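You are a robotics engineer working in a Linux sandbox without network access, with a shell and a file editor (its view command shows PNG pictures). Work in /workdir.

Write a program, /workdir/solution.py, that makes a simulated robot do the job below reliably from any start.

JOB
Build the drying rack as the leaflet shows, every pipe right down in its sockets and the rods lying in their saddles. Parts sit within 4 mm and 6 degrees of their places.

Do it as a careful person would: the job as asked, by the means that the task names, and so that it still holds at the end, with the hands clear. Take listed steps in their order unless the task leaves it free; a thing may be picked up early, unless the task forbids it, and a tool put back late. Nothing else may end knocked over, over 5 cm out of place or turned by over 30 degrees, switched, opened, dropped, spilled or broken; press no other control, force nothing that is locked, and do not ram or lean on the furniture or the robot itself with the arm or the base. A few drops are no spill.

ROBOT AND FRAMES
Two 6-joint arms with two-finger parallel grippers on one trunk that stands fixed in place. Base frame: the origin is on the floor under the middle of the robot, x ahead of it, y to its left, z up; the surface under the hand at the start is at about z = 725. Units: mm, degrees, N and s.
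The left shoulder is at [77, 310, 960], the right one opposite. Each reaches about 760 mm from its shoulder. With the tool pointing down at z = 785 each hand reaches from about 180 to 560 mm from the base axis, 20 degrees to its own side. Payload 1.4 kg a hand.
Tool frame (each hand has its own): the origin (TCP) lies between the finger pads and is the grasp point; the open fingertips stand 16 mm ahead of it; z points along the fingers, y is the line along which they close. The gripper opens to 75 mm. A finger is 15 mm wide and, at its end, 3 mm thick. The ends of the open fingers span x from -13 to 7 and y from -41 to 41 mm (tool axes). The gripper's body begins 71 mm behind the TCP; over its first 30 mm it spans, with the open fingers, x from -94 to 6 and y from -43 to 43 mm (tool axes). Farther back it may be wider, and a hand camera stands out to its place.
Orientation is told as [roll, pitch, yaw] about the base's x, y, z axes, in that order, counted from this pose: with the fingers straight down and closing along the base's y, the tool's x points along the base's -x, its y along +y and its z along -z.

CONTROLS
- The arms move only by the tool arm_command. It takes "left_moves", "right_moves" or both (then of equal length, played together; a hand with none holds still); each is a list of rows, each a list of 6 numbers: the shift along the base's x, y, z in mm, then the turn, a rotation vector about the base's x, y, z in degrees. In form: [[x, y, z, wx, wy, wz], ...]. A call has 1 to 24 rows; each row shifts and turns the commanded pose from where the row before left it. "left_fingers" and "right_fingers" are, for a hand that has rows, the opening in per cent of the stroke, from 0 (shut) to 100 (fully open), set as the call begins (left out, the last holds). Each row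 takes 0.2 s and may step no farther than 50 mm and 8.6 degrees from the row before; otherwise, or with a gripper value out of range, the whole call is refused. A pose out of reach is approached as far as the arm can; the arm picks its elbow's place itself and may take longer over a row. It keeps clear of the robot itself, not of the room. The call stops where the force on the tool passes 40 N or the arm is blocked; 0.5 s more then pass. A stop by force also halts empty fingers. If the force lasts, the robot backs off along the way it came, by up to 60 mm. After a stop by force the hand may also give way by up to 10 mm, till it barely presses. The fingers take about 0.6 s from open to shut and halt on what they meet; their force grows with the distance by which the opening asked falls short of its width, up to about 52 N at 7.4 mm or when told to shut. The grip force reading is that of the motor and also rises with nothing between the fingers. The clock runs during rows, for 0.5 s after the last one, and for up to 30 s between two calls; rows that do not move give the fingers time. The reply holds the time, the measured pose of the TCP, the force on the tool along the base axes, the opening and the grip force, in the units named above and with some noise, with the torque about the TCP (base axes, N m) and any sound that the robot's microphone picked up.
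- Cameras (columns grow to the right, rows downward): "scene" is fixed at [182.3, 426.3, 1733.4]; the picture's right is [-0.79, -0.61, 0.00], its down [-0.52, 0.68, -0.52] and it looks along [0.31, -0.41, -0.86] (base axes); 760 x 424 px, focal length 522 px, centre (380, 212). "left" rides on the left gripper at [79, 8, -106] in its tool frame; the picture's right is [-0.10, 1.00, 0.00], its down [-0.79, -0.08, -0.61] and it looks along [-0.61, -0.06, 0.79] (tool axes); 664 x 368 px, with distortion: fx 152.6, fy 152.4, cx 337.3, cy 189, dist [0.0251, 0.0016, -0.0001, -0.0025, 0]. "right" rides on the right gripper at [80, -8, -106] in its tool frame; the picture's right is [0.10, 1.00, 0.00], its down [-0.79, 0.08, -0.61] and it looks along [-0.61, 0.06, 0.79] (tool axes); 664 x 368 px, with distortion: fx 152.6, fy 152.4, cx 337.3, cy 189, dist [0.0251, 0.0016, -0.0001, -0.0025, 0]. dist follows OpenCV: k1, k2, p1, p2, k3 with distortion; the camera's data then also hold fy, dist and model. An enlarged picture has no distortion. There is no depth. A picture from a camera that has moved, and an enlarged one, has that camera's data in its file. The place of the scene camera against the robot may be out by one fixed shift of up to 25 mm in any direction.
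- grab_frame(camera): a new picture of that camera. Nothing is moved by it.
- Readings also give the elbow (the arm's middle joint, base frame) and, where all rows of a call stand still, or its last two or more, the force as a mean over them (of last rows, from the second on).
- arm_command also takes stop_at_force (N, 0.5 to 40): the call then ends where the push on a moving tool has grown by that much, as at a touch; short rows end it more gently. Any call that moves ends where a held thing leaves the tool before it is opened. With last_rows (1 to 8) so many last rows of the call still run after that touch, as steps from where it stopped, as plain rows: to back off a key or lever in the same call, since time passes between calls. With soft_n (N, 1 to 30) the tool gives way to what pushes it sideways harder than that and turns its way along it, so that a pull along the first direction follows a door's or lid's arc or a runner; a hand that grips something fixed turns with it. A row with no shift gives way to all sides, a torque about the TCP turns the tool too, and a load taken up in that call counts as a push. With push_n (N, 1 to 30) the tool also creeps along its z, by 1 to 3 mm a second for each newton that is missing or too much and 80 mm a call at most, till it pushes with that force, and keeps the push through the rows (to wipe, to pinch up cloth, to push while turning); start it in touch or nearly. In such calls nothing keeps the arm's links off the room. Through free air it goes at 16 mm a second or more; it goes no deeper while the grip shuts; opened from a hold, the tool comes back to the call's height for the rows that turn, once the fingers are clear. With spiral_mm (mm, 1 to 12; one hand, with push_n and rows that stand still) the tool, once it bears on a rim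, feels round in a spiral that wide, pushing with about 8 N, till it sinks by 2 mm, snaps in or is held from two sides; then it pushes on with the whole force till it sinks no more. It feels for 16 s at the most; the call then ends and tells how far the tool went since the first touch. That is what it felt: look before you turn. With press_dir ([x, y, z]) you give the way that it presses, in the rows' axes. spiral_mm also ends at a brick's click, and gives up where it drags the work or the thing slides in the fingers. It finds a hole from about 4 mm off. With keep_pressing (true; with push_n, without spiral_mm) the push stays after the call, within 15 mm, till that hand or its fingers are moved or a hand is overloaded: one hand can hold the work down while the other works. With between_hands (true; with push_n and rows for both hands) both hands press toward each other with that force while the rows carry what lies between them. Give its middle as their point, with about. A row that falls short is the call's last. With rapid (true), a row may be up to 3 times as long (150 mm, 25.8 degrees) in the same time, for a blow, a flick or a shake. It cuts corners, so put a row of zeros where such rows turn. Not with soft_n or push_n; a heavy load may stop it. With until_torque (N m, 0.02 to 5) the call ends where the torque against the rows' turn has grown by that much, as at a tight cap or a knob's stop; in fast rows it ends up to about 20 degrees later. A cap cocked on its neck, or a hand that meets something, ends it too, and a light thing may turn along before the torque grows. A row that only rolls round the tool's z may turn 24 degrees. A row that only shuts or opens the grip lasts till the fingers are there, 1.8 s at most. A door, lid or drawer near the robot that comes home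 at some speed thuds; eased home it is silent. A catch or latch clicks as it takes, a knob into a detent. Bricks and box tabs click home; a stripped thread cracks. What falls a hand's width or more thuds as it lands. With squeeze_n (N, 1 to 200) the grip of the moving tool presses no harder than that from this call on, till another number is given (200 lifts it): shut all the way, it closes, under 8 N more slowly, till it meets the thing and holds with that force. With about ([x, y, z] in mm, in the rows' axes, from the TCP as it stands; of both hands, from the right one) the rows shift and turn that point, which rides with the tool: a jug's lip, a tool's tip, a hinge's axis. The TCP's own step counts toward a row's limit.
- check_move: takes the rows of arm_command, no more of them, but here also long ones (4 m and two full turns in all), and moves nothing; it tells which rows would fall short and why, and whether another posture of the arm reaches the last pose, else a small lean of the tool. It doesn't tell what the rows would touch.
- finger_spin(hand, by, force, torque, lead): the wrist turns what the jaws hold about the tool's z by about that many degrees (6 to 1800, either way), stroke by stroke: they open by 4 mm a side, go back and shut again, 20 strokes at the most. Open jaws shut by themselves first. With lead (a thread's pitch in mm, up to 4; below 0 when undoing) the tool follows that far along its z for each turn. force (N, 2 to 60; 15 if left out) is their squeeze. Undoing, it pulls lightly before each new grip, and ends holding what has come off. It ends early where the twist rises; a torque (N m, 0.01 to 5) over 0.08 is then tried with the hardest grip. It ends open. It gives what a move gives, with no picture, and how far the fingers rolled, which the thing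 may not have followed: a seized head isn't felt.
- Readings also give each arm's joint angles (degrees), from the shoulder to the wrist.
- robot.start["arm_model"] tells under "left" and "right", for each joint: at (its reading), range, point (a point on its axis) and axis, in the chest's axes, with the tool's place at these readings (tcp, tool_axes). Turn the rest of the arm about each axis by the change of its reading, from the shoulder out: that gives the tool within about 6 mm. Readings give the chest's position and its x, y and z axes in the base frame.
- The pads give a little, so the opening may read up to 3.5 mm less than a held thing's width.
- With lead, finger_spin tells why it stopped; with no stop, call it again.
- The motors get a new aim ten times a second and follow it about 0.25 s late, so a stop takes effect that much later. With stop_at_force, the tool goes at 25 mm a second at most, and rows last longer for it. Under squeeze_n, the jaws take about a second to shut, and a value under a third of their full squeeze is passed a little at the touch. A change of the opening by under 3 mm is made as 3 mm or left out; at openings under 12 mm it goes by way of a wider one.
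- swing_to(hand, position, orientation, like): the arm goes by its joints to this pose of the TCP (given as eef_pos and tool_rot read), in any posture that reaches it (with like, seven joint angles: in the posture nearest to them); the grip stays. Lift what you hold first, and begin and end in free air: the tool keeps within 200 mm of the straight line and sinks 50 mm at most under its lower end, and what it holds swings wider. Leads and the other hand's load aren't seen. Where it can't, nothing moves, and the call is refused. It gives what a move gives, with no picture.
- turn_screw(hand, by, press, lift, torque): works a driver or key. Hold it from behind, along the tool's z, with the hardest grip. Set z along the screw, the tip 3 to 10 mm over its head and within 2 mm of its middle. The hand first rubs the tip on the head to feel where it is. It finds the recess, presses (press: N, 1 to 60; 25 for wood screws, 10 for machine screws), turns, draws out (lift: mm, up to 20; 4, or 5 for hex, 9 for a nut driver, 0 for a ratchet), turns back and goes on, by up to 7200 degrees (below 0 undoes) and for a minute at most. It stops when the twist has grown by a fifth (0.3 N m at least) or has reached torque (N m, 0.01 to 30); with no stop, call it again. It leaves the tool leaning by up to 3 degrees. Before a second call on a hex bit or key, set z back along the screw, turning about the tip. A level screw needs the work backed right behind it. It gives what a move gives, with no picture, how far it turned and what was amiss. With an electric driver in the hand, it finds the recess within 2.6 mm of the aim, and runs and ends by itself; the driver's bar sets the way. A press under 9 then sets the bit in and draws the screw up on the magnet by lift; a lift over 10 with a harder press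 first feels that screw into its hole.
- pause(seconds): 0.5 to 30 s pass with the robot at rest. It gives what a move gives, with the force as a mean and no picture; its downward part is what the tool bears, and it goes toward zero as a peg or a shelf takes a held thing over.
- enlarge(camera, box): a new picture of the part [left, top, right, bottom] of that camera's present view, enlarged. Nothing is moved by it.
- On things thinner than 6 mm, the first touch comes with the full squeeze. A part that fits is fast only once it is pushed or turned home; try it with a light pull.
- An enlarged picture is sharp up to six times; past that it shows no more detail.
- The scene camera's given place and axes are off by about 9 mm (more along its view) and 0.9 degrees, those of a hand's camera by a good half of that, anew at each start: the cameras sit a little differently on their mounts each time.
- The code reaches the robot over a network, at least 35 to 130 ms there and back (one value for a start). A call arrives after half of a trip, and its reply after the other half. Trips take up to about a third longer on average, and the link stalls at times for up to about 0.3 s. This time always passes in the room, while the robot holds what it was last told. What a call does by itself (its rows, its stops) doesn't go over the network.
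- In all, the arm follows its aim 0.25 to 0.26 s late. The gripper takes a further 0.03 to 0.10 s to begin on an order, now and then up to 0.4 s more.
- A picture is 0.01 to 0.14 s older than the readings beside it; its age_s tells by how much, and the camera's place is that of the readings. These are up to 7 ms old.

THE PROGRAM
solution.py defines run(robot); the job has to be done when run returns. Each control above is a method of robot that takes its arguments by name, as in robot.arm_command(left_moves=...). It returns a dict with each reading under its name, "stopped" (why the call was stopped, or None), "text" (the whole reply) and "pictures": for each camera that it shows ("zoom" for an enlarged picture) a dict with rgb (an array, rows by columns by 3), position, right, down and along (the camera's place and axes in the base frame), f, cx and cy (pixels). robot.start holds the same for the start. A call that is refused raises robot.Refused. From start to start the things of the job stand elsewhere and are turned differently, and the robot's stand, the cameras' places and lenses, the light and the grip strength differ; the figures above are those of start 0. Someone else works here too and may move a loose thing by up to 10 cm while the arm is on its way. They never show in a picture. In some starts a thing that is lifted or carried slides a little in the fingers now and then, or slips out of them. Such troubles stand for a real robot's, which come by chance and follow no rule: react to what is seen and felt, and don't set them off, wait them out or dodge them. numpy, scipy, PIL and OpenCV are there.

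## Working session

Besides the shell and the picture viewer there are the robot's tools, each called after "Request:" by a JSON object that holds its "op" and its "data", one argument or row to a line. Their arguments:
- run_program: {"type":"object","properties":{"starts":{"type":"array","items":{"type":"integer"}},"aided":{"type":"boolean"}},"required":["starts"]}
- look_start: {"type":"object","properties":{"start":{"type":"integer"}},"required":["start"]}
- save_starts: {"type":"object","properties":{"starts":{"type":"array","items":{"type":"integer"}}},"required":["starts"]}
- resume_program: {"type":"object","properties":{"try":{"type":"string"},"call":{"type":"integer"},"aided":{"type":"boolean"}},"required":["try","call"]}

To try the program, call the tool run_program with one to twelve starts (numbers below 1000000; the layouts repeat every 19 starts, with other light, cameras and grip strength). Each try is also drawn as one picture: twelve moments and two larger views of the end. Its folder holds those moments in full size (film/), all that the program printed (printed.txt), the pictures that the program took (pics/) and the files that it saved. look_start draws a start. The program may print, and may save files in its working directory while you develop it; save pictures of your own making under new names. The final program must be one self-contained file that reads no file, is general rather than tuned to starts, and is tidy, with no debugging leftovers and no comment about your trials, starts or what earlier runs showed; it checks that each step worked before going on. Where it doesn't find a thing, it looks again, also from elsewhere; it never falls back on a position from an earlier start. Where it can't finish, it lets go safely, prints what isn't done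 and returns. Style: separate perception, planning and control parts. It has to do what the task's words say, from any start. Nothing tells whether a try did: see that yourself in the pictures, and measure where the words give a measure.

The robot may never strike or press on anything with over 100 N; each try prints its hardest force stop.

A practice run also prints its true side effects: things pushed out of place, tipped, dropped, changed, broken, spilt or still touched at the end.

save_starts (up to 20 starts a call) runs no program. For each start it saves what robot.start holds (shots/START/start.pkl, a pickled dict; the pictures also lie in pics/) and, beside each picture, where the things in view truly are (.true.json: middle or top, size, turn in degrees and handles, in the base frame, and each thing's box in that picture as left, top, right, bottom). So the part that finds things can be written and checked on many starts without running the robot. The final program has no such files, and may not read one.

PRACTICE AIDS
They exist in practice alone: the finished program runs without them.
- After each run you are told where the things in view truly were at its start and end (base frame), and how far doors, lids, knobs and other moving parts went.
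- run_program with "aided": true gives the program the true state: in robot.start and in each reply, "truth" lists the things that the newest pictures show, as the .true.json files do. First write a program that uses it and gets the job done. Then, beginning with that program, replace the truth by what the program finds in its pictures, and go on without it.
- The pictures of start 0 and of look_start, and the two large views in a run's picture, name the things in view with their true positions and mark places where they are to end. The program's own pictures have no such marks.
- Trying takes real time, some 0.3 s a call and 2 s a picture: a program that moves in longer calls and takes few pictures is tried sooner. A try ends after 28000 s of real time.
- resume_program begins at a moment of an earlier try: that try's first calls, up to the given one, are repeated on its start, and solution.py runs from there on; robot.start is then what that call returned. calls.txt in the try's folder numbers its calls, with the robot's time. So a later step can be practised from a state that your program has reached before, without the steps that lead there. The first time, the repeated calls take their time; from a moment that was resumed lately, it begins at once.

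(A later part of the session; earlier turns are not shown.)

```bash
cd /workdir; ls; wc -l src/*.py; cat build.sh; cat tmp/cap.py; cat tmp/dev.py
```

```text
__pycache__
bak
build.sh
pics
runs
shots
solution.py
src
start0
tmp
   105 src/a_geom.py
   179 src/b_shapes.py
   173 src/c_parts.py
    83 src/d_kin.py
   331 src/e_vision.py
   252 src/f_world.py
   246 src/g_eyes.py
   353 src/i_plan.py
   156 src/j_control.py
   433 src/k_job.py
  2311 total
#!/bin/bash
# build.sh [extra files]: concatenates the parts into solution.py
cd /workdir; cat src/[a-y]_*.py "$@" > solution.py; python3 -m py_compile solution.py && wc -l solution.py
CAP=2600;REAL=3300


# ---------------- development wrappers ----------------
import pickle, os as _os, resource as _res, time as _time, traceback as _tb, builtins as _bi
np.set_printoptions(precision=1,suppress=True,linewidth=250)
U6=np.r_[1,1,1,DEG,DEG,DEG]
_LOG=open('log.txt','w');_W=[None];_PICS=[];_N=[0];_CALL=[0,0.]
def log(*a): _bi.print(f'[{_CALL[0]} {_CALL[1]:.0f}s]',*a,file=_LOG,flush=True)
_NP=[0]
def print(*a):
    log('PRINT',*a);_NP[0]+=1
    if _NP[0]<4 or not str(a[0]).startswith('Trouble'): _bi.print(f'[{_CALL[0]}]',*a)
def _name(w,b): return b.kind.name+'#%d'%w.nodes.index(b) if b.kind else 'base' if b is w.base else 'fingers' if isinstance(b.parent,Hand) else 'block' if b is w.block else 'trial'
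def _flush():
    while _PICS:
        p=_PICS.pop(); cv2.imwrite(f'v{p.n:03d}.jpg',p.im[...,::-1],[cv2.IMWRITE_JPEG_QUALITY,80])
def _wrap(cls,name,before=None,after=None):
    f=getattr(cls,name)
    def g(self,*a,**k):
        if before: before(self,*a,**k)
        r=f(self,*a,**k)
        if after: after(r,self,*a,**k)
        return r
    setattr(cls,name,g)
def _taken(p,self,*a,**k): _flush();_N[0]+=1;p.n=_N[0];p.im=p.rgb.copy();_PICS.append(p)
_wrap(Eyes,'take',None,_taken)
def _fitted(f,self,picture,body,doubt=None):
    nm=_name(self.world,body)
    if nm=='trial' or f.count==0: return
    C=self.world.cameras[picture.name].pose(); d=both(C[:3,:3])@difference(f.T,f.guess)/U6
    log(f'   v{picture.n} {picture.name[0]} f{picture.f:.0f} {nm}{"?" if doubt is not None else ""} s{f.score:.2f} w{f.weakest:.2f} n{f.count} sh{f.share:.2f} z{np.linalg.norm(f.z):.1f} d{d}')
    if doubt is None:
        for u in picture.project(f.samples(f.guess,spacing=12)[0]+f.guess[:3,3]): cv2.circle(picture.im,(int(u[0]*8),int(u[1]*8)),5,(255,255,0),-1,cv2.LINE_AA,3)
_wrap(Eyes,'fit',None,_fitted)
def _acc(self,f,body):
    for u in f.picture.project(f.samples(f.T,spacing=7)[0]+f.T[:3,3]): cv2.circle(f.picture.im,(int(u[0]*8),int(u[1]*8)),5,(255,0,255),-1,cv2.LINE_AA,3)
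    if not body.seen_from: log(f'   v{f.picture.n} NEW',_name(self.world,body),f's{f.score:.2f} w{f.weakest:.2f}',(self.world.cameras[f.picture.name].pose()@f.T)[:3,3])
_wrap(Eyes,'accept',_acc)
_wrap(World,'forget',lambda w,b:log('   FORGET',_name(w,b),b.pose()[:3,3]) if b.kind or b.seen_from else None)
_wrap(Worker,'search',lambda s,k,n:log('SEARCH',k.name,n));_wrap(Worker,'confirm',lambda s,p:log('CONFIRM?',_name(s.world,p),p.pose()[:3,3],p.pose()[:3,2]),lambda r,s,p:log('CONFIRMED',r,p.pose()[:3,3],p.pose()[:3,2],p.pose()[:3,0]));_wrap(Arm,'ease_up',lambda s,h:log('  EASEUP',round(h)))
_wrap(Worker,'survey',lambda s,*a:log('SURVEY',a),lambda r,s,*a:log('SURVEYED',[(_name(s.world,b),len(b.seen_from),*b.pose()[:3,3].round().astype(int).tolist()) for b in s.world.things],'ends',s.world.right_end,s.world.back_end))
_lean=lambda T:round(np.degrees(np.arccos(-T[2,2])))
_wrap(Worker,'pick',lambda s,arm,part,T:log('PICK',arm.side,_name(s.world,part),part.pose()[:3,3],'lean',_lean(part.pose()@T),'grip',inv(T)[:3,3],'seated' if part.parent else ''),lambda r,s,arm,part,T:log('  picked w',arm.hand.width,part.T[:3,3]))
_wrap(Worker,'insert',lambda s,arm,place,T:log('INSERT',arm.side,place.kind.name,place.T[:3,3],(s.world.base.pose()@place.T)[:3,3]))
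_wrap(Worker,'lower',lambda s,arm,j,rate:log('  LOWER lean',_lean(arm.hand.pose()),j.gaps().ravel(),j.part.T[:3,3]),lambda r,s,arm,j,rate:log('  ->',r,j.gaps().ravel(),arm.reply[arm.side+'_force']))
_wrap(Arm,'trim',lambda s,T,W,*a:setattr(s,'_m',(np.linalg.norm(W@difference(T,s.hand.pose())),_CALL[0])),lambda r,s,T,W,*a:log(f'  trim {s._m[0]:.1f} -> {np.linalg.norm(W@difference(T,s.hand.pose())):.1f} in',_CALL[0]-s._m[1]))
_wrap(Arm,'pulse',lambda s,step:setattr(s,'_q',s.hand.q.copy()),lambda r,s,step:log('      pulse',np.array2string(step/DEG,precision=2),np.array2string((s.hand.q-s._q)/DEG,precision=2),s.hand.pose()[:3,3],s.reply[s.side+'_force']))
_MOT=[]
_wrap(Arm,'take',None,lambda r,s,reply:_MOT.append(np.r_[_CALL[0],s.side=='left',s.aim,s.hand.q,reply[s.side+'_force'],reply[s.side+'_torque'],reply.get(s.side+'_mean force',[np.nan]*3)]))
_wrap(Arm,'dip',None,lambda r,s,a:log('  dipped',s.hand.pose()[:3,3],s.reply[s.side+'_force']))
_wrap(Job,'recover',lambda s,t:log('RECOVER',repr(t),''.join(_tb.format_tb(t.__traceback__)[-4:]).replace('\n',' ')[-500:]))
class _Robot:
    def __init__(self,r): self._r=r;self.start=r.start;self.Refused=r.Refused
    def __getattr__(self,n):
        def f(**k):
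            if _CALL[1]>globals().get('CAP',3000) or _time.time()-_T0>globals().get('REAL',3300): raise KeyError('cap')
            r=getattr(self._r,n)(**k);_CALL[0]+=1;_CALL[1]=r.get('time_s',_CALL[1])
            for l in r['text'].split('\n'):
                if l and n=='arm_command' and not l.startswith(('time_s','left_','right_','chest','left joints allow','right joints allow')): log('TEXT',l[:200])
            if r.get('stopped'): log('STOPPED',r['text'][:400].replace('\n',' '))
            elif 'sound' in r['text'] or 'hear' in r['text']: log('SOUND',[l for l in r['text'].split('\n') if 'sound' in l or 'hear' in l])
            return r
        return f

def _known():
    g={k:v for k,v in globals().items() if isinstance(v,(type,Kind,Shape)) and not k.startswith('_') and getattr(v,'__module__',__name__)==__name__}
    for k in ('LONG','SHORT','TEE','ELBOW','ROD'):
        g[k+'.shape']=globals()[k].shape
    g['cradle']=ROD.rests[0].holder;g['robot']=_W[0];g['way_out']=way_out
    return g
class _P(pickle.Pickler):
    def persistent_id(self,o):
        if isinstance(o,np.ndarray) and o.dtype==np.uint8 and o.ndim==3: return 'rgb %d %d'%o.shape[:2]
        return self.ids.get(id(o))
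class _U(pickle.Unpickler):
    def persistent_load(self,k): return np.zeros((*map(int,k.split()[1:]),3),np.uint8) if k.startswith('rgb ') else _known()[k]
_JOB=[None]
def _save(*a,**k):
    with open(f's{_CALL[0]}.pkl','wb') as f:
        p=_P(f);p.ids={id(v):k for k,v in _known().items()};p.dump((_JOB[0],_CALL,_N))
def _load(path):
    job,c,n=_U(open(path,'rb')).load();_CALL[:]=c;_N[:]=n;_JOB[0]=job
    return job
_wrap(Job,'__init__',lambda s,r:_JOB.__setitem__(0,s))
_wrap(Job,'fetch',_save);_wrap(Job,'fit',_save)
_wrap(Arm,'press',None,lambda r,s,F,p,w=():log('  pressed',F,len(w),s.hand.pose()[:3,3],s.reply[s.side+'_force']))
_wrap(Arm,'feel',lambda s:setattr(s,'_a',s.aim-s.hand.q),lambda r,s:log('  felt',np.array2string(s.friction/DEG,precision=2)))
_wrap(Job,'seen_seated',None,lambda r,s,n,pl:log('  SEATED',n,r,*[(difference(p.part.T,p.home)/U6)[:5] for p in pl[-2:]]))
_wrap(Worker,'set_down',lambda s,a:log('SETDOWN'))
_run=run;_T0=_time.time()
def run(robot):
    import threading;_t=threading.Timer(globals().get('REAL',3300)+120,lambda:(log('WATCHDOG'),_os._exit(1)));_t.daemon=True;_t.start()
    _W[0]=_Robot(robot)
    try:
        if 'RESUME' in globals(): globals().get('experiment',lambda j:j.run())(_load('/workdir/runs/'+RESUME))
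        else: _run(_W[0])
    except Exception:
        log(_tb.format_exc());_bi.print(_tb.format_exc()[-150:])
    finally:
        _t.cancel();np.save('mot.npy',np.array(_MOT));_flush();log('END cpu',round(_time.process_time()),'MB',_res.getrusage(0).ru_maxrss//1024,'real',round(_time.time()-_T0))
```

```bash
cd /workdir; cat src/k_job.py
```

```text
# ======================================================================================
# Skills: looking round, picking up and fitting parts, each with its checks.
# ======================================================================================

class Failed(Exception):
    """A step did not work out."""


class Lost(Failed):
    """A part is not where it should be."""

    def __init__(self, part):
        super().__init__(f"the {part.kind.name} is not where it should be")
        self.point = part.pose()[:3, 3] * (1, 1, 0) + EZ * TABLE


class Worker:
    HOVER = 7.0
    ASIDES = [(0, 0), (0, 0), (2, 0), (-2, 0), (0, 2), (0, -2)]   # aims for one try after another at a mouth
    SPOTS = [np.array([x, y, TABLE]) for y in (110, -110, 330, -330, 530, -530) for x in (370, 580)]

    def __init__(self, robot):
        self.world = World(robot.start)
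        self.eyes = Eyes(robot, self.world)
        self.finder = Finder(self.eyes)
        self.arms = {side: Arm(robot, hand) for side, hand in self.world.hands.items()}
        self.parked, self.calibrated, self.goal = set(), set(), None

    def other(self, arm):
        return self.arms["left" if arm.side == "right" else "right"]

    def go(self, arm, T, alone=True, **options):
        """Travels to a tool pose by a clear way; if alone, the other arm makes room first."""
        if alone:
            self.park(self.other(arm))
        self.parked.discard(arm)
        balls, part = gripper_balls(options.get("opening", arm.hand.width), arm.side), self.world.held(arm.hand)
        if part:
            balls = np.vstack([balls, placed_balls(part.T, part.kind.balls)])
        corners = find_way(Room(self.world, arm.side), T, balls)
        if corners is None:
            raise Failed("no clear way")
        arm.travel(corners, **options)
        if np.linalg.norm(arm.hand.pose()[:3, 3] - T[:3, 3]) > 14:
            arm.travel([arm.hand.q, corners[-1]])
        if np.linalg.norm(arm.hand.pose()[:3, 3] - T[:3, 3]) > 25:
            raise Failed("the arm fell short")

    def park(self, arm):
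        if arm not in self.parked:
            middle = self.world.base.pose()[:3, 3] if self.world.base else (470, 30, TABLE)
            focus = np.vstack([square(middle + EZ * z, half) for z in (0, 150) for half in (40, 120)])
            self.go(arm, rest_pose(self.world, arm.side, focus), alone=False)
            self.parked.add(arm)

    def go_to_view(self, arm, point, distance, before, opening=STROKE):
        """Takes a hand's camera to where it sees a point, from another side than those in the list before."""
        self.park(self.other(arm))
        for T in views(Room(self.world, arm.side, floor=TABLE + 140), point, distance, before)[:4]:
            try:
                self.go(arm, T, opening=opening)
            except Failed:
                continue
            before.append(unit(point - arm.hand.camera.pose()[:3, 3]))
            return True
        return False

    def free_arm(self, point):
        """The empty-handed arm that is nearest to a point, ready for use."""
        arms = [arm for arm in self.arms.values() if not self.world.held(arm.hand)]
        arm = min(arms, key=lambda a: abs(a.kin.points[0, 1] - point[1]))
        self.calibrate(arm)
        return arm

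    def calibrate(self, arm):
        """Learns how a hand and its camera truly stand, from its fingers and from the base."""
        seen, before = 0, []
        for opening in (STROKE, 35, 50, STROKE, 35):
            if arm not in self.calibrated and self.go_to_view(arm, self.world.base.pose()[:3, 3], 390, before, opening):
                fingers = self.eyes.see_fingers(arm.side)
                base, = self.eyes.look(arm.side, [self.world.base])
                if base is False:
                    self.finder.scan(arm.side, square(self.world.base.pose()[:3, 3], 250))
                seen += bool(fingers and base)
                if seen == 2:
                    self.calibrated.add(arm)
        if arm not in self.calibrated:
            raise Failed(f"the {arm.side} hand's camera could not be calibrated")

    def find_base(self):
        middle = np.array([470, 30, TABLE])
        self.finder.scan("scene", square(middle, 300))
        if self.world.base is None:
            for arm in self.arms.values():
                self.park(arm)
            self.finder.scan("scene", square(middle, 300))
        for spot in self.SPOTS[:8]:
            arm = self.arms["left" if spot[1] > 0 else "right"]
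            if self.world.base is None and self.go_to_view(arm, spot, 430, []):
                self.eyes.see_fingers(arm.side)
                self.finder.scan(arm.side, square(spot, 250))
        if self.world.base is None:
            raise Failed("the base was not found")

    def survey(self):
        """Looks round until every part of the kit, as it is laid out, has been seen from two sides."""
        world, spots, tried = self.world, list(self.SPOTS), {}
        for y in (0, 400, -400):
            if world.lacking(1):
                self.finder.scan("scene", square((470, y, TABLE), 260), world.lacking(1))
        for _ in range(40):
            unsure = [b for b in world.loose() if len(b.seen_from) < 2 and len(tried.setdefault(b, [])) < 2]
            if not world.lacking(2) or not (unsure or spots):
                break
            point, before = (unsure[0].pose()[:3, 3], tried[unsure[0]]) if unsure else (spots.pop(0), [])
            arm = self.free_arm(point)
            if self.go_to_view(arm, point, 400, before):
                self.finder.scan(arm.side, square(point, 190), world.lacking(2))
            else:
                before.append(EZ)
        for body in world.loose():
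            if not body.seen_from or len(body.seen_from) < 2 and body.kind not in world.lacking(2):
                world.forget(body)
        world.mark_table()

    def search_all(self, near):
        for kind in self.world.lacking(1):
            self.search(kind, near)

    def search(self, kind, near):
        """Looks for stray parts of a kind, however they lie: from several sides near a point, and then all round."""
        world, sides, refuted = self.world, [], []
        spots = sorted(self.SPOTS, key=lambda spot: np.linalg.norm(spot - near))
        for point, before in [(near, sides), (near, None), (near, sides), (near, sides)] + [(spot, []) for spot in spots]:
            if kind not in world.lacking(1):
                break
            arm = self.free_arm(point)
            if before is not None and not self.go_to_view(arm, point, 400, before):
                continue
            picture = self.finder.scan("scene" if before is None else arm.side, square(point, 220), [LONG] * (world.block is None))
            for T, root in self.finder.sightings(picture, kind, near)[:KIT[kind]]:
                fresh = all(np.linalg.norm((T - X)[:3, 3]) > 8 for X in refuted)
                if fresh and kind in world.lacking(1) and not self.confirm(world.new(kind.shape, T, root, None, kind)):
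                    refuted.append(T)

    def confirm(self, part):
        """Tells whether a loose part is truly there, from close views from different sides; forgets it if not."""
        before, verdicts = [], []
        for _ in range(4):
            point = part.pose()[:3, 3]
            arm = self.free_arm(point)
            if not self.go_to_view(arm, point, 330, before):
                break
            verdicts.append(self.finder.witness(arm.side, part))
            if verdicts.count(True) == 2:
                return True
            if verdicts.count(False) == 2:
                break
        self.world.forget(part)
        return False

    def see_part(self, arm, part):
        """Locates a part that is to be picked up; fails if it has gone or has moved too far for the plan to hold."""
        before = part.pose()
        if self.eyes.look(arm.side, [part], margin=20) == [False]:
            self.world.forget(part)
            raise Lost(part)
        if np.linalg.norm(apply(part.pose(), part.kind.balls[:, :3]) - apply(before, part.kind.balls[:, :3]), axis=1).max() > 12:
            raise Failed(f"the {part.kind.name} has moved")

    def pick(self, arm, part, grip):
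        """Takes hold of a part with the tool at the pose grip in its frame, and lifts it clear."""
        self.calibrate(arm)
        T = self.goal = part.pose() @ grip
        self.go(arm, shifted(T, way_out(T) * 50), opening=open_width(part.kind))
        arm.feel()
        for distance, speed in ((22, 50), (0, 40)):
            self.see_part(arm, part)
            T = part.pose() @ grip
            arm.follow(arm.line(shifted(T, way_out(T) * distance), speed), hold=2)
        arm.trim(T, np.diag(1 / np.array([3, 1.0, 3, 2 * DEG, 3 * DEG, 2 * DEG])) @ both(T[:3, :3].T), 5)
        arm.grip(0, rows=6)
        self.world.take_hold(arm.hand, part)
        self.check_hold(arm)
        if self.world.over_base(part):
            arm.ease_up(35)
        else:
            arm.relax()
            arm.follow(arm.line(shifted(arm.hand.pose(), EZ * 35), 40), hold=2)
        self.check_hold(arm)
        self.eyes.look(arm.side, [part])

    def check_hold(self, arm):
        """Fails if the jaws' opening shows that they do not hold the part that they should."""
        part = self.world.held(arm.hand)
        if part and not -4.5 < arm.hand.width - 2 * part.kind.radius < 2:
            self.world.forget(part)
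            raise Lost(part)

    def watch(self, arm, joint, scene=False):
        """Locates the base, the carriers and the held part in a picture of where they meet."""
        self.check_hold(arm)
        bodies, points = [self.world.base] + joint.carriers + [joint.part], joint.surroundings()
        seen = self.eyes.look(arm.side, bodies, points)
        if scene and self.eyes.shown("scene", np.vstack([points, *[joint.mouths()] * 8])) > 0.4:
            seen = [a or b or a for a, b in zip(seen, self.eyes.look("scene", bodies, points))]
        if False in seen:
            raise Failed("a joint could not be seen")

    def insert(self, arm, place, T):
        """Sets the held part into its place, which it has with the tool at about T, and presses it home."""
        world, part = self.world, self.world.held(arm.hand)
        joint, self.goal = Joint(world, part, place), T
        place.home = inv(world.base.pose()) @ T @ part.T
        self.go(arm, joint.tool(25))
        arm.feel()
        for aside in np.array(self.ASIDES) * ((2.5, 1.5) if part.kind is ROD else 1):
            world.loosen(part, world.doubt(part) * 0.25)
            for carrier in joint.carriers:
                world.loosen(carrier, spread(0.4, 0.4))
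            self.watch(arm, joint, scene=True)
            arm.follow(arm.line(joint.hover(self.HOVER, aside)[0], 30), hold=2)
            for _ in range(2):
                self.watch(arm, joint)
                T, weights, rate = joint.hover(self.HOVER, aside)
                far = np.linalg.norm(weights @ difference(T, arm.hand.pose())) > 6
                if far:
                    arm.follow(arm.line(T, 30), hold=2)
                miss = arm.trim(T, weights, 7)
                if miss < 2 and not far:
                    break
            if miss < 4 and self.lower(arm, joint, rate):
                return joint
            arm.ease_up(22 - joint.gaps()[:, 2].min())
            if miss > 2:
                arm.feel()
        raise Failed(f"the {part.kind.name} did not go in")

    def lower(self, arm, joint, rate):
        """Lowers a hovering part, works it in and presses it home; tells whether it is in so far that it may be let go."""
        depth = joint.place.depth
        arm.dip(rate * (joint.gaps()[:, 2].mean() + 7))
        self.work_in(arm, joint, 5.5, ((3, None), (5, "shiver"), (5, "rock"), (6, "shiver")))
        if not joint.deeper_than(3.5):
            return False
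        for reached, goal in ((5.5, depth - 7), (depth / 2 - 2, depth + 1)):
            if joint.deeper_than(reached) and not joint.deeper_than(goal - 2):
                arm.follow(arm.line(joint.tool(-goal), 25))
        arm.press(6, joint.sticking_point())
        self.work_in(arm, joint, depth - 3, ((6, "shiver"), (7, "shiver"), (7, "rock"), (9, "shiver"), (11, "shiver"))[
            :5 if joint.part.kind is not ROD else 2])
        arm.relax()
        self.watch(arm, joint, scene=not joint.deeper_than(depth - 5))
        return joint.deeper_than(9) and not joint.deeper_than(depth + 7)

    def work_in(self, arm, joint, depth, presses):
        """Presses on a part, with one force and wiggle after the other, until it is that deep in."""
        for force, wiggle in presses:
            if joint.in_line() and not joint.deeper_than(depth):
                point = joint.sticking_point()
                arm.press(force, point, {"shiver": arm.shiver(), "rock": arm.rock(point, 3.5 * DEG), None: []}[wiggle])

    def let_go(self, arm):
        """Opens the jaws and backs them off the part."""
        part = self.world.held(arm.hand)
        self.world.attach(part, None)
        arm.grip(open_width(part.kind))
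        T = arm.hand.pose()
        arm.follow(arm.line(shifted(T, way_out(T) * 50), 50), hold=2)

    def set_down(self, arm):
        """Lays the held part on a free spot of the table."""
        part = self.world.held(arm.hand)
        T = self.goal = resting_place(self.world, part)
        if T is None:
            raise Failed(f"there is no room to put the {part.kind.name} down")
        self.go(arm, shifted(T, EZ * 30))
        arm.feel()
        arm.follow(arm.line(shifted(T, -EZ * 3), 20), hold=2)
        arm.relax()
        self.let_go(arm)
        self.world.loosen(part, self.world.doubt(part))

    def back_off(self, arm):
        """Takes a hand that was interrupted at work up and away from what is near it."""
        arm.relax()
        part, T = self.world.held(arm.hand), arm.hand.pose()
        if not part and arm.hand.width < 28:
            arm.grip(35)
        up = shifted(T, (EZ if part else way_out(T)) * 45)
        if T[2, 3] < 1040 and np.isfinite(strain(arm.hand, up, 0)):
            arm.follow(arm.line(up, 40), hold=2)


# ======================================================================================
# The job: the leaflet's steps in their order.
# ======================================================================================

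class Job:
    MISHAPS = 20

    def __init__(self, robot):
        self.worker = Worker(robot)
        self.world, self.eyes, self.arms = self.worker.world, self.worker.eyes, self.worker.arms
        self.target, self.tries, self.surveyed = None, 0, False

    def holding_arm(self):
        return next((arm for arm in self.arms.values() if self.world.held(arm.hand)), None)

    def fetch(self, step):
        """Picks up a part for a place of this step."""
        world, kind = self.world, step[0].kind
        move = next_move(world, step)
        if move is None:
            for part in world.loose(kind):
                self.worker.confirm(part)
            self.worker.search(kind, world.base.pose()[:3, 3])
            move = next_move(world, step) or tight_move(world, step)
        if move is None:
            raise Failed(f"no {kind.name} can be found and reached")
        self.target, self.tries = move.place, 0
        self.worker.pick(self.arms[move.side], move.part, move.grip)

    def fit(self, arm, step):
        """Fits the held part into the place meant for it, else into another of the step; or lays it down for a new grip."""
        worker, world, part = self.worker, self.world, self.world.held(arm.hand)
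        self.tries += 1
        for place in sorted(step, key=lambda place: place is not self.target):
            found = place.part is None and place.kind is part.kind and held_at(world, part, world.base.pose() @ place.T)
            if found and self.tries <= 3:
                seat = worker.insert(arm, place, found[1]).seat()
                worker.let_go(arm)
                world.seat(part, place, seat)
                return self.verify(arm, place)
        worker.set_down(arm)

    def seen_seated(self, name, places):
        """Tells for each place whether a camera sees its part in it; None where it cannot tell."""
        parts = [place.part for place in places]
        points = np.vstack([apply(part.pose(), part.shape.corners) for part in parts])
        if name == "scene" and self.eyes.shown(name, points) < 0.4:
            return [None] * len(places)
        seen = self.eyes.look(name, [self.world.base] + parts, points)[1:]
        return [found and place.holds(place.part.T) for found, place in zip(seen, places)]

    def verify(self, arm, place):
        """Checks that a part sits in its place, from up to three sides; empties the place if it does not."""
        part, before = place.part, []
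        verdicts = self.seen_seated(arm.side, [place])
        if True not in verdicts:
            verdicts += self.seen_seated("scene", [place])
        for _ in range(2):
            if True not in verdicts and self.worker.go_to_view(arm, part.pose()[:3, 3], 330, before):
                verdicts += self.seen_seated(arm.side, [place])
        if True not in verdicts and verdicts.count(False) > 1:
            if place.holds(part.T):
                self.world.forget(part)
                raise Lost(part)
            self.world.attach(part, None)
            raise Failed(f"the {part.kind.name} does not sit right")

    def inspect(self):
        """Looks over all that has been built."""
        places = [place for place in self.world.places() if place.part]
        middle = self.world.base.pose()[:3, 3] + EZ * 80
        arm = self.worker.free_arm(middle)
        if self.worker.go_to_view(arm, middle, 400, []):
            self.worker.finder.scan(arm.side, square(middle, 200))
            for place, seated in zip(places, self.seen_seated(arm.side, places) if places else []):
                if seated is False or seated is None and self.target and place in self.target.carriers:
                    self.verify(arm, place)

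    def recover(self, trouble):
        """Backs the hands off and finds out how things stand."""
        worker = self.worker
        if worker.goal is not None and not isinstance(trouble, Lost):
            self.world.bad_poses.append(worker.goal)
        worker.goal = None
        for arm in self.arms.values():
            if arm not in worker.parked:
                try:
                    worker.check_hold(arm)
                except Lost as loss:
                    trouble = loss
                worker.back_off(arm)
        if self.surveyed and isinstance(trouble, Lost):
            worker.search_all(trouble.point)
        if self.surveyed and self.tries:
            self.inspect()

    def build(self):
        if not self.surveyed:
            self.worker.find_base()
            self.worker.survey()
            self.surveyed = True
            self.worker.search_all(self.world.base.pose()[:3, 3])
        for _ in range(3 * len(self.world.places())):
            step, arm = self.world.present_step(), self.holding_arm()
            if step is None:
                return self.inspect()
            if arm:
                self.fit(arm, step)
            else:
                self.fetch(step)

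    def finish(self):
        """Empties the hands, takes them clear, and tells what is not done."""
        for arm in self.arms.values():
            for action in (self.worker.set_down, self.worker.park):
                try:
                    if action == self.worker.park or self.world.held(arm.hand):
                        action(arm)
                except (Failed, Stopped) as trouble:
                    print(f"The {arm.side} arm could not finish: {trouble}.")
        missing = collections.Counter(place.kind.name for place in self.world.places() if place.part is None)
        print("Not fitted: " + ", ".join(f"{n} x {name}" for name, n in missing.items()) if missing else "The rack is built.")

    def run(self):
        trouble = None
        for _ in range(self.MISHAPS):
            try:
                if trouble:
                    self.recover(trouble)
                self.build()
                break
            except (Failed, Stopped) as error:
                trouble = error
                print(f"Trouble: {trouble}.")
        self.finish()


def run(robot):
    Job(robot).run()
```

```bash
cd /workdir; cat src/i_plan.py
```

```text
# ======================================================================================
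# Planning: grips, views and ways that the arms reach and that keep clear of everything.
# ======================================================================================

def placed_balls(T, balls):
    """The balls as they lie for each of the poses T."""
    P = balls[:, :3] @ np.swapaxes(T[..., :3, :3], -1, -2) + T[..., None, :3, 3]
    return np.concatenate([P, np.broadcast_to(balls[:, 3:], P.shape[:-1] + (2,))], -1)


def slid(T, directions, distances):
    """For each of the poses T, that pose shifted along its direction by each of the distances."""
    out = np.repeat(T[:, None], len(distances), 1)
    out[..., :3, 3] += np.reshape(directions, (-1, 1, 3)) * np.array(distances)[:, None]
    return out


def way_out(T):
    """The most upward direction in which open jaws at T can leave what is between them."""
    return unit(EZ - T[..., :3, 1] * T[..., 2:3, 1] - 0.05 * T[..., :3, 2])


def open_width(kind):
    return 2 * kind.radius + 14


class Room:
    """The obstacles for one hand as they are now, without some things."""

    def __init__(self, world, side, skip=(), floor=TABLE, other_arm=True):
        self.hand, self.floor, self.bad_poses = world.hands[side], floor, world.bad_poses
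        other = world.hands["left" if side == "right" else "right"]
        solids = [(b.shape, b.pose()) for b in world.things if b not in skip and b.parent is not self.hand]
        solids += [(gripper_shape(STROKE, True), other.pose()), (arm_shape(other.joint_points()), np.eye(4))] * other_arm
        self.solids = [(shape, inv(T)) for shape, T in solids + world.fixtures()]

    def plus(self, shape, T):
        room = copy.copy(self)
        room.solids = self.solids + [(shape, inv(T))]
        return room

    def crowding(self, balls):
        """For each ball: 0 if it has the room it wants, 1 if it touches something, more if it goes in."""
        flat = balls.reshape(-1, 5)
        centres, reach, gap = flat[:, :3], flat[:, 3] + flat[:, 4], flat[:, 2] - self.floor
        columns = np.ascontiguousarray(centres.T)
        for shape, back in self.solids:
            corners = apply(inv(back), shape.corners)
            near = np.flatnonzero(columns[2] - reach < corners[:, 2].max())
            for k in (0, 1):
                near = near[(columns[k, near] + reach[near] > corners[:, k].min())
                            & (columns[k, near] - reach[near] < corners[:, k].max())]
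            if len(near):
                gap[near] = np.minimum(gap[near], shape.distance(apply(back, centres[near])))
        return np.maximum((reach - gap) / flat[:, 4], 0).reshape(balls.shape[:-1])

    def along(self, path, in_hand):
        """The worst crowding of the arm, and of the balls in its tool frame, at each of these joint readings."""
        balls = []
        for q in path:
            joints = self.hand.joint_points(q)
            links = np.vstack([np.linspace(joints[2], joints[3], 6)[2:], joints[4]])
            balls.append(np.vstack([placed_balls(self.hand.pose(q), in_hand), np.c_[links, np.tile((40, 20), (5, 1))]]))
        return self.crowding(np.array(balls)).max(1)


def strain(hand, T, spare=6):
    """A cost for each of the tool poses T that grows toward the arm's limits, and is infinite within spare degrees."""
    q, stretch = hand.joints_for_many(T)
    free = np.minimum(q - hand.kin.usable[:, 0], hand.kin.usable[:, 1] - q) / DEG
    cost = (np.clip(1 - free / (20, 15, 35, 15, 40, 25), 0, None) ** 2).sum(-1) * 3
    return np.where((free.min(-1) > spare) & (stretch > 1), cost, np.inf)


@functools.cache
def grips_of(kind, depths):
    """Poses of the tool in the part's frame at which nothing but the pads touches the part, and their costs."""
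    rows = list(itertools.product(kind.spots, range(0, 360, 10), [0] if kind.spins else range(0, 360, 10), depths))
    grips = np.array([pose((0, 0, spot), rot(EZ * spin * DEG) @ rot(EY * tilt * DEG)) @ pose((3, 0, -depth))
                      for spot, tilt, spin, depth in rows])
    spot, _, _, depth = np.array(rows).T
    costs = 0.06 * depth + (np.maximum(20 - (kind.half - spot), 0) / 8 if kind in (LONG, SHORT) else spot / 30)
    balls = gripper_balls(2 * kind.radius, "left")
    fine = np.array([(kind.shape.distance(P[:, :3]) - balls[:, 3] > np.where(balls[:, 2] > -60, -0.2, 8)).all()
                     for P in placed_balls(grips, balls)])
    return grips[fine], costs[fine]


class Station:
    """The ways in which one hand can hold a part at one pose, with a cost for each grip and twin.

    In a tight spot, and where the grip is given, there is less choice, and so less room is asked for.
    """

    def __init__(self, room, kind, T, grip=None, tight=False):
        self.bare, self.room, self.kind = room, room.plus(kind.shape, T), kind
        grips, self.grip_costs = grips_of(kind, (8, 12) if tight else (1, 8)) if grip is None else (grip[None], np.zeros(1))
        self.spare, self.tightest = (0, 1.15) if tight or grip is not None else (6, 0.8)
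        self.tools = T @ kind.twins[None] @ grips[:, None]
        lean = np.arccos(np.clip(-self.tools[..., 2, 2], -1, 1))
        self.costs = strain(room.hand, self.tools, self.spare) + (lean / (50 * DEG)) ** 2 + 2 * self.tools[..., 2, 1] ** 2
        for bad in room.bad_poses:
            self.costs += 2 * np.exp(-(((self.tools - bad) / (0.5, 0.5, 0.5, 50)) ** 2).sum((-1, -2)))
        self.checked = np.isinf(self.costs)

    def check(self, grips, twins):
        """Adds the cost of crowding on the way in and out, and on the way up with the part."""
        T, hand = self.tools[grips, twins], self.room.hand
        ways, lifted = slid(T, way_out(T), (0, 12, 28, 50)), slid(T, EZ, (15, 35))
        crowding = np.where(np.isinf(strain(hand, np.array([ways[:, -1], lifted[:, -1]]), self.spare).sum(0)), np.inf, 0)
        wide, shut = [gripper_balls(width, hand.side) for width in (open_width(self.kind), 2 * self.kind.radius)]
        for room, poses, balls in ((self.room, ways[:, :1], wide), (self.room, ways[:, 1:], wide), (self.bare, lifted, shut)):
            left = crowding < self.tightest
            if left.any():
                crowding[left] = np.maximum(crowding[left], room.crowding(placed_balls(poses[left], balls)).max((1, 2)))
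        self.costs[grips, twins] += np.where(crowding < self.tightest, 5 * crowding ** 2, np.inf)
        self.checked[grips, twins] = True


def best_grip(stations, limit=np.inf):
    """The cheapest grip that serves at all stations: its cost and the tool's pose at each; or None."""
    own = stations[0].grip_costs
    while True:
        least = np.array([s.costs.min(1) for s in stations])
        total = own + least.sum(0)
        grip = total.argmin()
        if total[grip] >= limit:
            return None
        twins = [s.costs[grip].argmin() for s in stations]
        if all(s.checked[grip, twin] for s, twin in zip(stations, twins)):
            return total[grip], [s.tools[grip, twin] for s, twin in zip(stations, twins)]
        for k, s in enumerate(stations):
            if not s.checked[grip, twins[k]]:
                others = own + np.delete(least, k, 0).sum(0)
                totals = np.where(s.checked, np.inf, s.costs + others[:, None]).ravel()
                batch = np.argsort(totals)[:80]
                s.check(*np.unravel_index(batch[np.isfinite(totals[batch])], s.costs.shape))


Move = collections.namedtuple("Move", "cost side part grip place")


def cheapest_move(world, kind, sources, place, tight=False):
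    """The best way for one of the sources, each a part, its pose and an extra cost, to a place or just up."""
    best = Move(np.inf, None, None, None, place)
    for (part, T, extra), side in itertools.product(sources, world.hands):
        room = Room(world, side, [part, place and place.part], other_arm=False)
        stations = [Station(room, kind, T, tight=tight)]
        if np.isfinite(stations[0].costs).any():
            stations += [Station(room, kind, world.base.pose() @ place.T, tight=tight)] if place else []
            found = best_grip(stations, best.cost - extra)
            if found:
                best = Move(found[0] + extra, side, part, inv(T) @ found[1][0], place)
    return best


def next_move(world, step):
    """The next move in a step of the leaflet. The farthest place comes first, and so does a part that is in the way.

    A place that is awkward to reach with any grip taken at the table is served by way of another place of the step.
    """
    kind = step[0].kind
    base, parts = world.base.pose(), world.loose(kind)
    sources = [(part, part.pose(), -3.0 * world.over_base(part)) for part in parts]
    shoulder = np.clip(np.mean([T[1, 3] for _, T, _ in sources] or [0]), -300, 300) * EY
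    empty = [place for place in step if place.part is None]
    for place in sorted(empty, key=lambda place: -np.linalg.norm((base @ place.T)[:2, 3] - shoulder[:2])):
        best = cheapest_move(world, kind, sources, place)
        for stage in step:
            if stage is not place and best.cost > 4.5:
                first = cheapest_move(world, kind, sources, stage)
                second = cheapest_move(world, kind, [(stage.part, stage.part.pose() if stage.part else base @ stage.T, 0)], place)
                if first.cost + second.cost + 1.5 < best.cost:
                    best = (second if stage.part else first)._replace(cost=first.cost + second.cost + 1.5)
        if best.side:
            return best
    return None


def tight_move(world, step):
    """A move for a part that lies awkwardly: to a place with little room to spare, or else just up, to be laid down anew."""
    kind = step[0].kind
    sources = [(part, part.pose(), 0) for part in world.loose(kind)]
    for places in ([place for place in step if place.part is None], [None]):
        best = min([cheapest_move(world, kind, sources, place, True) for place in places], key=lambda move: move.cost)
        if best.side:
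            return best
    return None


def held_at(world, part, T):
    """The cost and the tool's pose with which a held part is best set at the pose T, or at a twin of it; or None."""
    found = best_grip([Station(Room(world, part.parent.side, other_arm=False), part.kind, T, inv(part.T))])
    return found and (found[0], found[1][0])


def resting_place(world, part):
    """The tool's pose with which a held part is best laid down: where the table is known to be and is free,
    else where it was taken from; or None."""
    room, table, options = Room(world, part.parent.side, other_arm=False), Hull(world.table_points), []
    for x, y, rest in itertools.product(range(200, 700, 35), range(-600, 600, 35), part.kind.rests):
        if rest.bare and table.distance(np.array([(x, y, TABLE)]))[0] < 0:
            for yaw in np.arange(0, rest.period + 1e-6, 30 * DEG):
                T = flat_pose(x, y, TABLE, yaw) @ rest.T
                balls = placed_balls(T, part.kind.balls)
                if table.distance(balls[:, :3] * (1, 1, 0) + EZ * TABLE).max() < 0:
                    options.append((np.linalg.norm(T[:3, 3] - room.hand.kin.points[0] - (330, 0, 0)), T, balls))
    room.floor, found = 0, []
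    for _, T, balls in sorted(options, key=lambda option: option[0]):
        if len(found) < 12 and room.crowding(balls + (0, 0, 0, 0, 8)).max() == 0:
            found += filter(None, [held_at(world, part, T)])
    found = found or list(filter(None, [held_at(world, part, world.origins[part.kind][-1])]))
    return min(found, key=lambda option: option[0])[1] if found else None


def views(room, point, distance, before=()):
    """Clear tool poses from which the hand's camera sees a point, best first; unlike the view directions before."""
    hand, sight = room.hand, np.array([-np.sin(14 * DEG), 0, np.cos(14 * DEG)])
    turns = np.array([rot(EZ * azimuth * DEG) @ rot(-EY * lean * DEG) @ TOOL_DOWN @ rot(EZ * roll * DEG)
                      for azimuth in range(-120, 121, 20) for lean in (0, 15, 30, 45, 60) for roll in (-40, 0, 40)])
    T = np.tile(np.eye(4), (len(turns), 1, 1))
    T[:, :3, :3], T[:, :3, 3] = turns, point - turns @ (sight * distance + hand.camera.T[:3, 3])
    costs = strain(hand, T) + (1 + turns[:, 2, 2]) * 2 + 0.3 * np.abs(hand.joints_for_many(T)[0] - hand.q).sum(1)
    for direction in before:
        costs += 4 * np.exp(-((turns @ sight - direction) ** 2).sum(1) / 0.2)
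    costs[room.crowding(placed_balls(T, gripper_balls(STROKE, hand.side) + (0, 0, 0, 0, 25))).max(1) > 0] = np.inf
    return [T[i] for i in np.argsort(costs) if np.isfinite(costs[i])]


def raised(hand, q, rise):
    """Joint readings on the way straight up from q; where a joint nears its limit, the tool turns or is drawn in."""
    low, high = np.minimum(hand.kin.usable[:, 0] + 4 * DEG, q), np.maximum(hand.kin.usable[:, 1] - 4 * DEG, q)
    start, path, weights = hand.pose(q), [q], np.diag([0.5, 0.5, 1, 40, 40, 40])
    for height in np.linspace(0, rise, int(np.ceil(rise / 25)) + 1)[1:]:
        for _ in range(2):
            miss = weights @ difference(shifted(start, EZ * height), hand.pose(q))
            q = q + lsq_linear(weights @ hand.kin.jacobian(q + hand.offsets), miss, (low - q, high - q), "bvls").x
        path.append(q)
    return path


def between(corners, hand, step):
    """Joint readings through the corners, about step mm of the tool's way apart."""
    path = []
    for a, b in zip(corners, corners[1:]):
        move = hand.kin.jacobian((a + b) / 2) @ (b - a)
        length = max(np.linalg.norm(move[:3]), 200 * np.linalg.norm(move[3:]), 150 * np.abs(b - a).max())
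        path += list(np.linspace(a, b, int(length / step) + 2)[1:])
    return path


def worst_between(crowding):
    """The worst crowding on a way, but for the stretches that lead straight out of a tight start and into a tight end."""
    for _ in range(2):
        while len(crowding) > 1 and crowding[1] < crowding[0] - 0.04:
            crowding = crowding[1:]
        crowding = crowding[::-1]
    return crowding.max()


def find_way(room, goal, balls):
    """Corners of a clear way in joint space from where the hand is to the tool pose goal; or None."""
    hand = room.hand
    start, ends = hand.pose(), [hand.q, hand.joints_for(goal)]
    wide = balls * (1, 1, 1, 1, 0) + (0, 0, 0, 0, 22)
    allowed = max(0.25, room.along(ends, balls).max() + 0.1)
    low, best = max(start[2, 3], goal[2, 3]), (0.9, None)
    for top in (None, low, low + 30, low + 60, low + 100, low + 150, low + 200):
        up, down = [[q] if top is None else raised(hand, q, top - T[2, 3]) for T, q in zip((start, goal), ends)]
        upright = room.along(ends + between(up, hand, 15) + between(down, hand, 15), balls).max()
        across = worst_between(room.along(up[-1:] + between([up[-1], down[-1]], hand, 15), wide))
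        crowding = max(across, upright * (upright > allowed))
        if crowding < best[0]:
            best = crowding, up + down[::-1]
        if crowding < 0.1:
            break
    return best[1]


def rest_pose(world, side, focus):
    """A clear pose for an idle hand: drawn in, far from the base, and out of the scene camera's sight of focus."""
    hand, room, eye = world.hands[side], Room(world, side, floor=TABLE + 200), world.cameras["scene"].pose()[:3, 3]
    outward, balls, options = 1 if side == "left" else -1, gripper_balls(STROKE, side), []
    for turn, reach, lean in itertools.product(range(0, 61, 10), (230, 290), (0, 15)):
        R = rot(EZ * outward * turn * DEG)
        T = pose(hand.kin.points[0] * (1, 1, 0) + R @ (reach, 0, 1030), R @ rot(-EY * lean * DEG) @ TOOL_DOWN)
        q = hand.joints_for(T)
        hidden = arm_shape(hand.joint_points(q)).hides(eye, focus, 20)
        hidden |= gripper_shape(STROKE, True).hides(apply(inv(T), eye), apply(inv(T), focus), 20)
        options.append((strain(hand, T) + 30 * room.along([q], balls + (0, 0, 0, 0, 15))[0] + 3 * hidden.mean() - turn / 40, T))
    return min(options, key=lambda option: option[0])[1]


class Joint:
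    """A held part and the place where it is to go: their geometry as now known."""

    def __init__(self, world, part, place):
        self.base, self.hand, self.part, self.place = world.base, part.parent, part, place
        self.carriers = [c.part for c in place.carriers if c]

    def mouths(self):
        """Where the sockets or saddles are, in the room."""
        frames = [c.part.pose() @ inv(c.home) if c else self.base.pose() for c in self.place.carriers]
        return np.array([apply(T, mouth) for T, mouth in zip(frames, self.place.mouths)])

    def seat(self):
        """The pose that the part is to have, given where its carriers are."""
        base, mouths = self.base.pose(), self.mouths()
        drawn = apply(base, self.place.mouths)
        R = rot(turn_between(drawn[1] - drawn[0], mouths[1] - mouths[0])) if len(mouths) > 1 else np.eye(3)
        return pose(mouths.mean(0), R) @ pose(-drawn.mean(0)) @ base @ self.place.home

    def tool(self, height):
        """The tool's pose with the part's feet at that height over the mouths."""
        return shifted(self.seat() @ inv(self.part.T), EZ * (height + self.place.depth))

    def gaps(self):
        """From each mouth to the foot that is to enter it."""
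        return apply(self.part.pose() @ inv(self.place.home), self.place.mouths - EZ * self.place.depth) - self.mouths()

    def in_line(self):
        return np.linalg.norm(self.gaps()[:, :2], axis=1).max() < 8

    def deeper_than(self, depth):
        """Whether every foot is that far down its mouth."""
        return self.in_line() and self.gaps()[:, 2].max() < -depth

    def sticking_point(self):
        """The point to press through: between the mouths, nearer to one whose foot lags behind."""
        shares = np.exp((self.gaps()[:, 2] - self.gaps()[:, 2].max()) / 5)
        return shares @ self.mouths() / shares.sum()

    def surroundings(self):
        around = np.array(list(itertools.product((-35, 35), (-35, 35), (-25, 25))))
        return np.vstack([*(self.mouths()[:, None] + around), apply(self.part.pose(), self.part.shape.corners)])

    def hover(self, height, aside):
        """The tool's pose from which the shoulder joint alone lowers the part into its mouths, the weights of
        a miss from there, and that joint's turn per mm down."""
        hand, mouths = self.hand, self.mouths()
        entry = shifted(self.tool(-0.5), self.base.pose()[:3, :2] @ aside)
        q = hand.joints_for(entry)
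        shoulder = hand.kin.jacobian(q + hand.offsets)[:, 1]
        levers = [lever_matrix(m - entry[:3, 3]) for m in mouths]
        rise = np.mean(levers, 0)[2]
        rate = -1 / (rise @ shoulder)
        landed = np.eye(6) + np.outer(shoulder, rise) * rate
        rows = [lever[:2] @ landed / (0.55 * len(mouths) ** 0.5) for lever in levers]
        rows += [landed[3:5] / (1.2 * DEG), [(levers[0] - levers[-1])[2] @ landed / 2.5, rise / (0.5 * height)]]
        q[1] -= rate * (height + 0.5)
        return hand.pose(q), np.vstack(rows), rate
```

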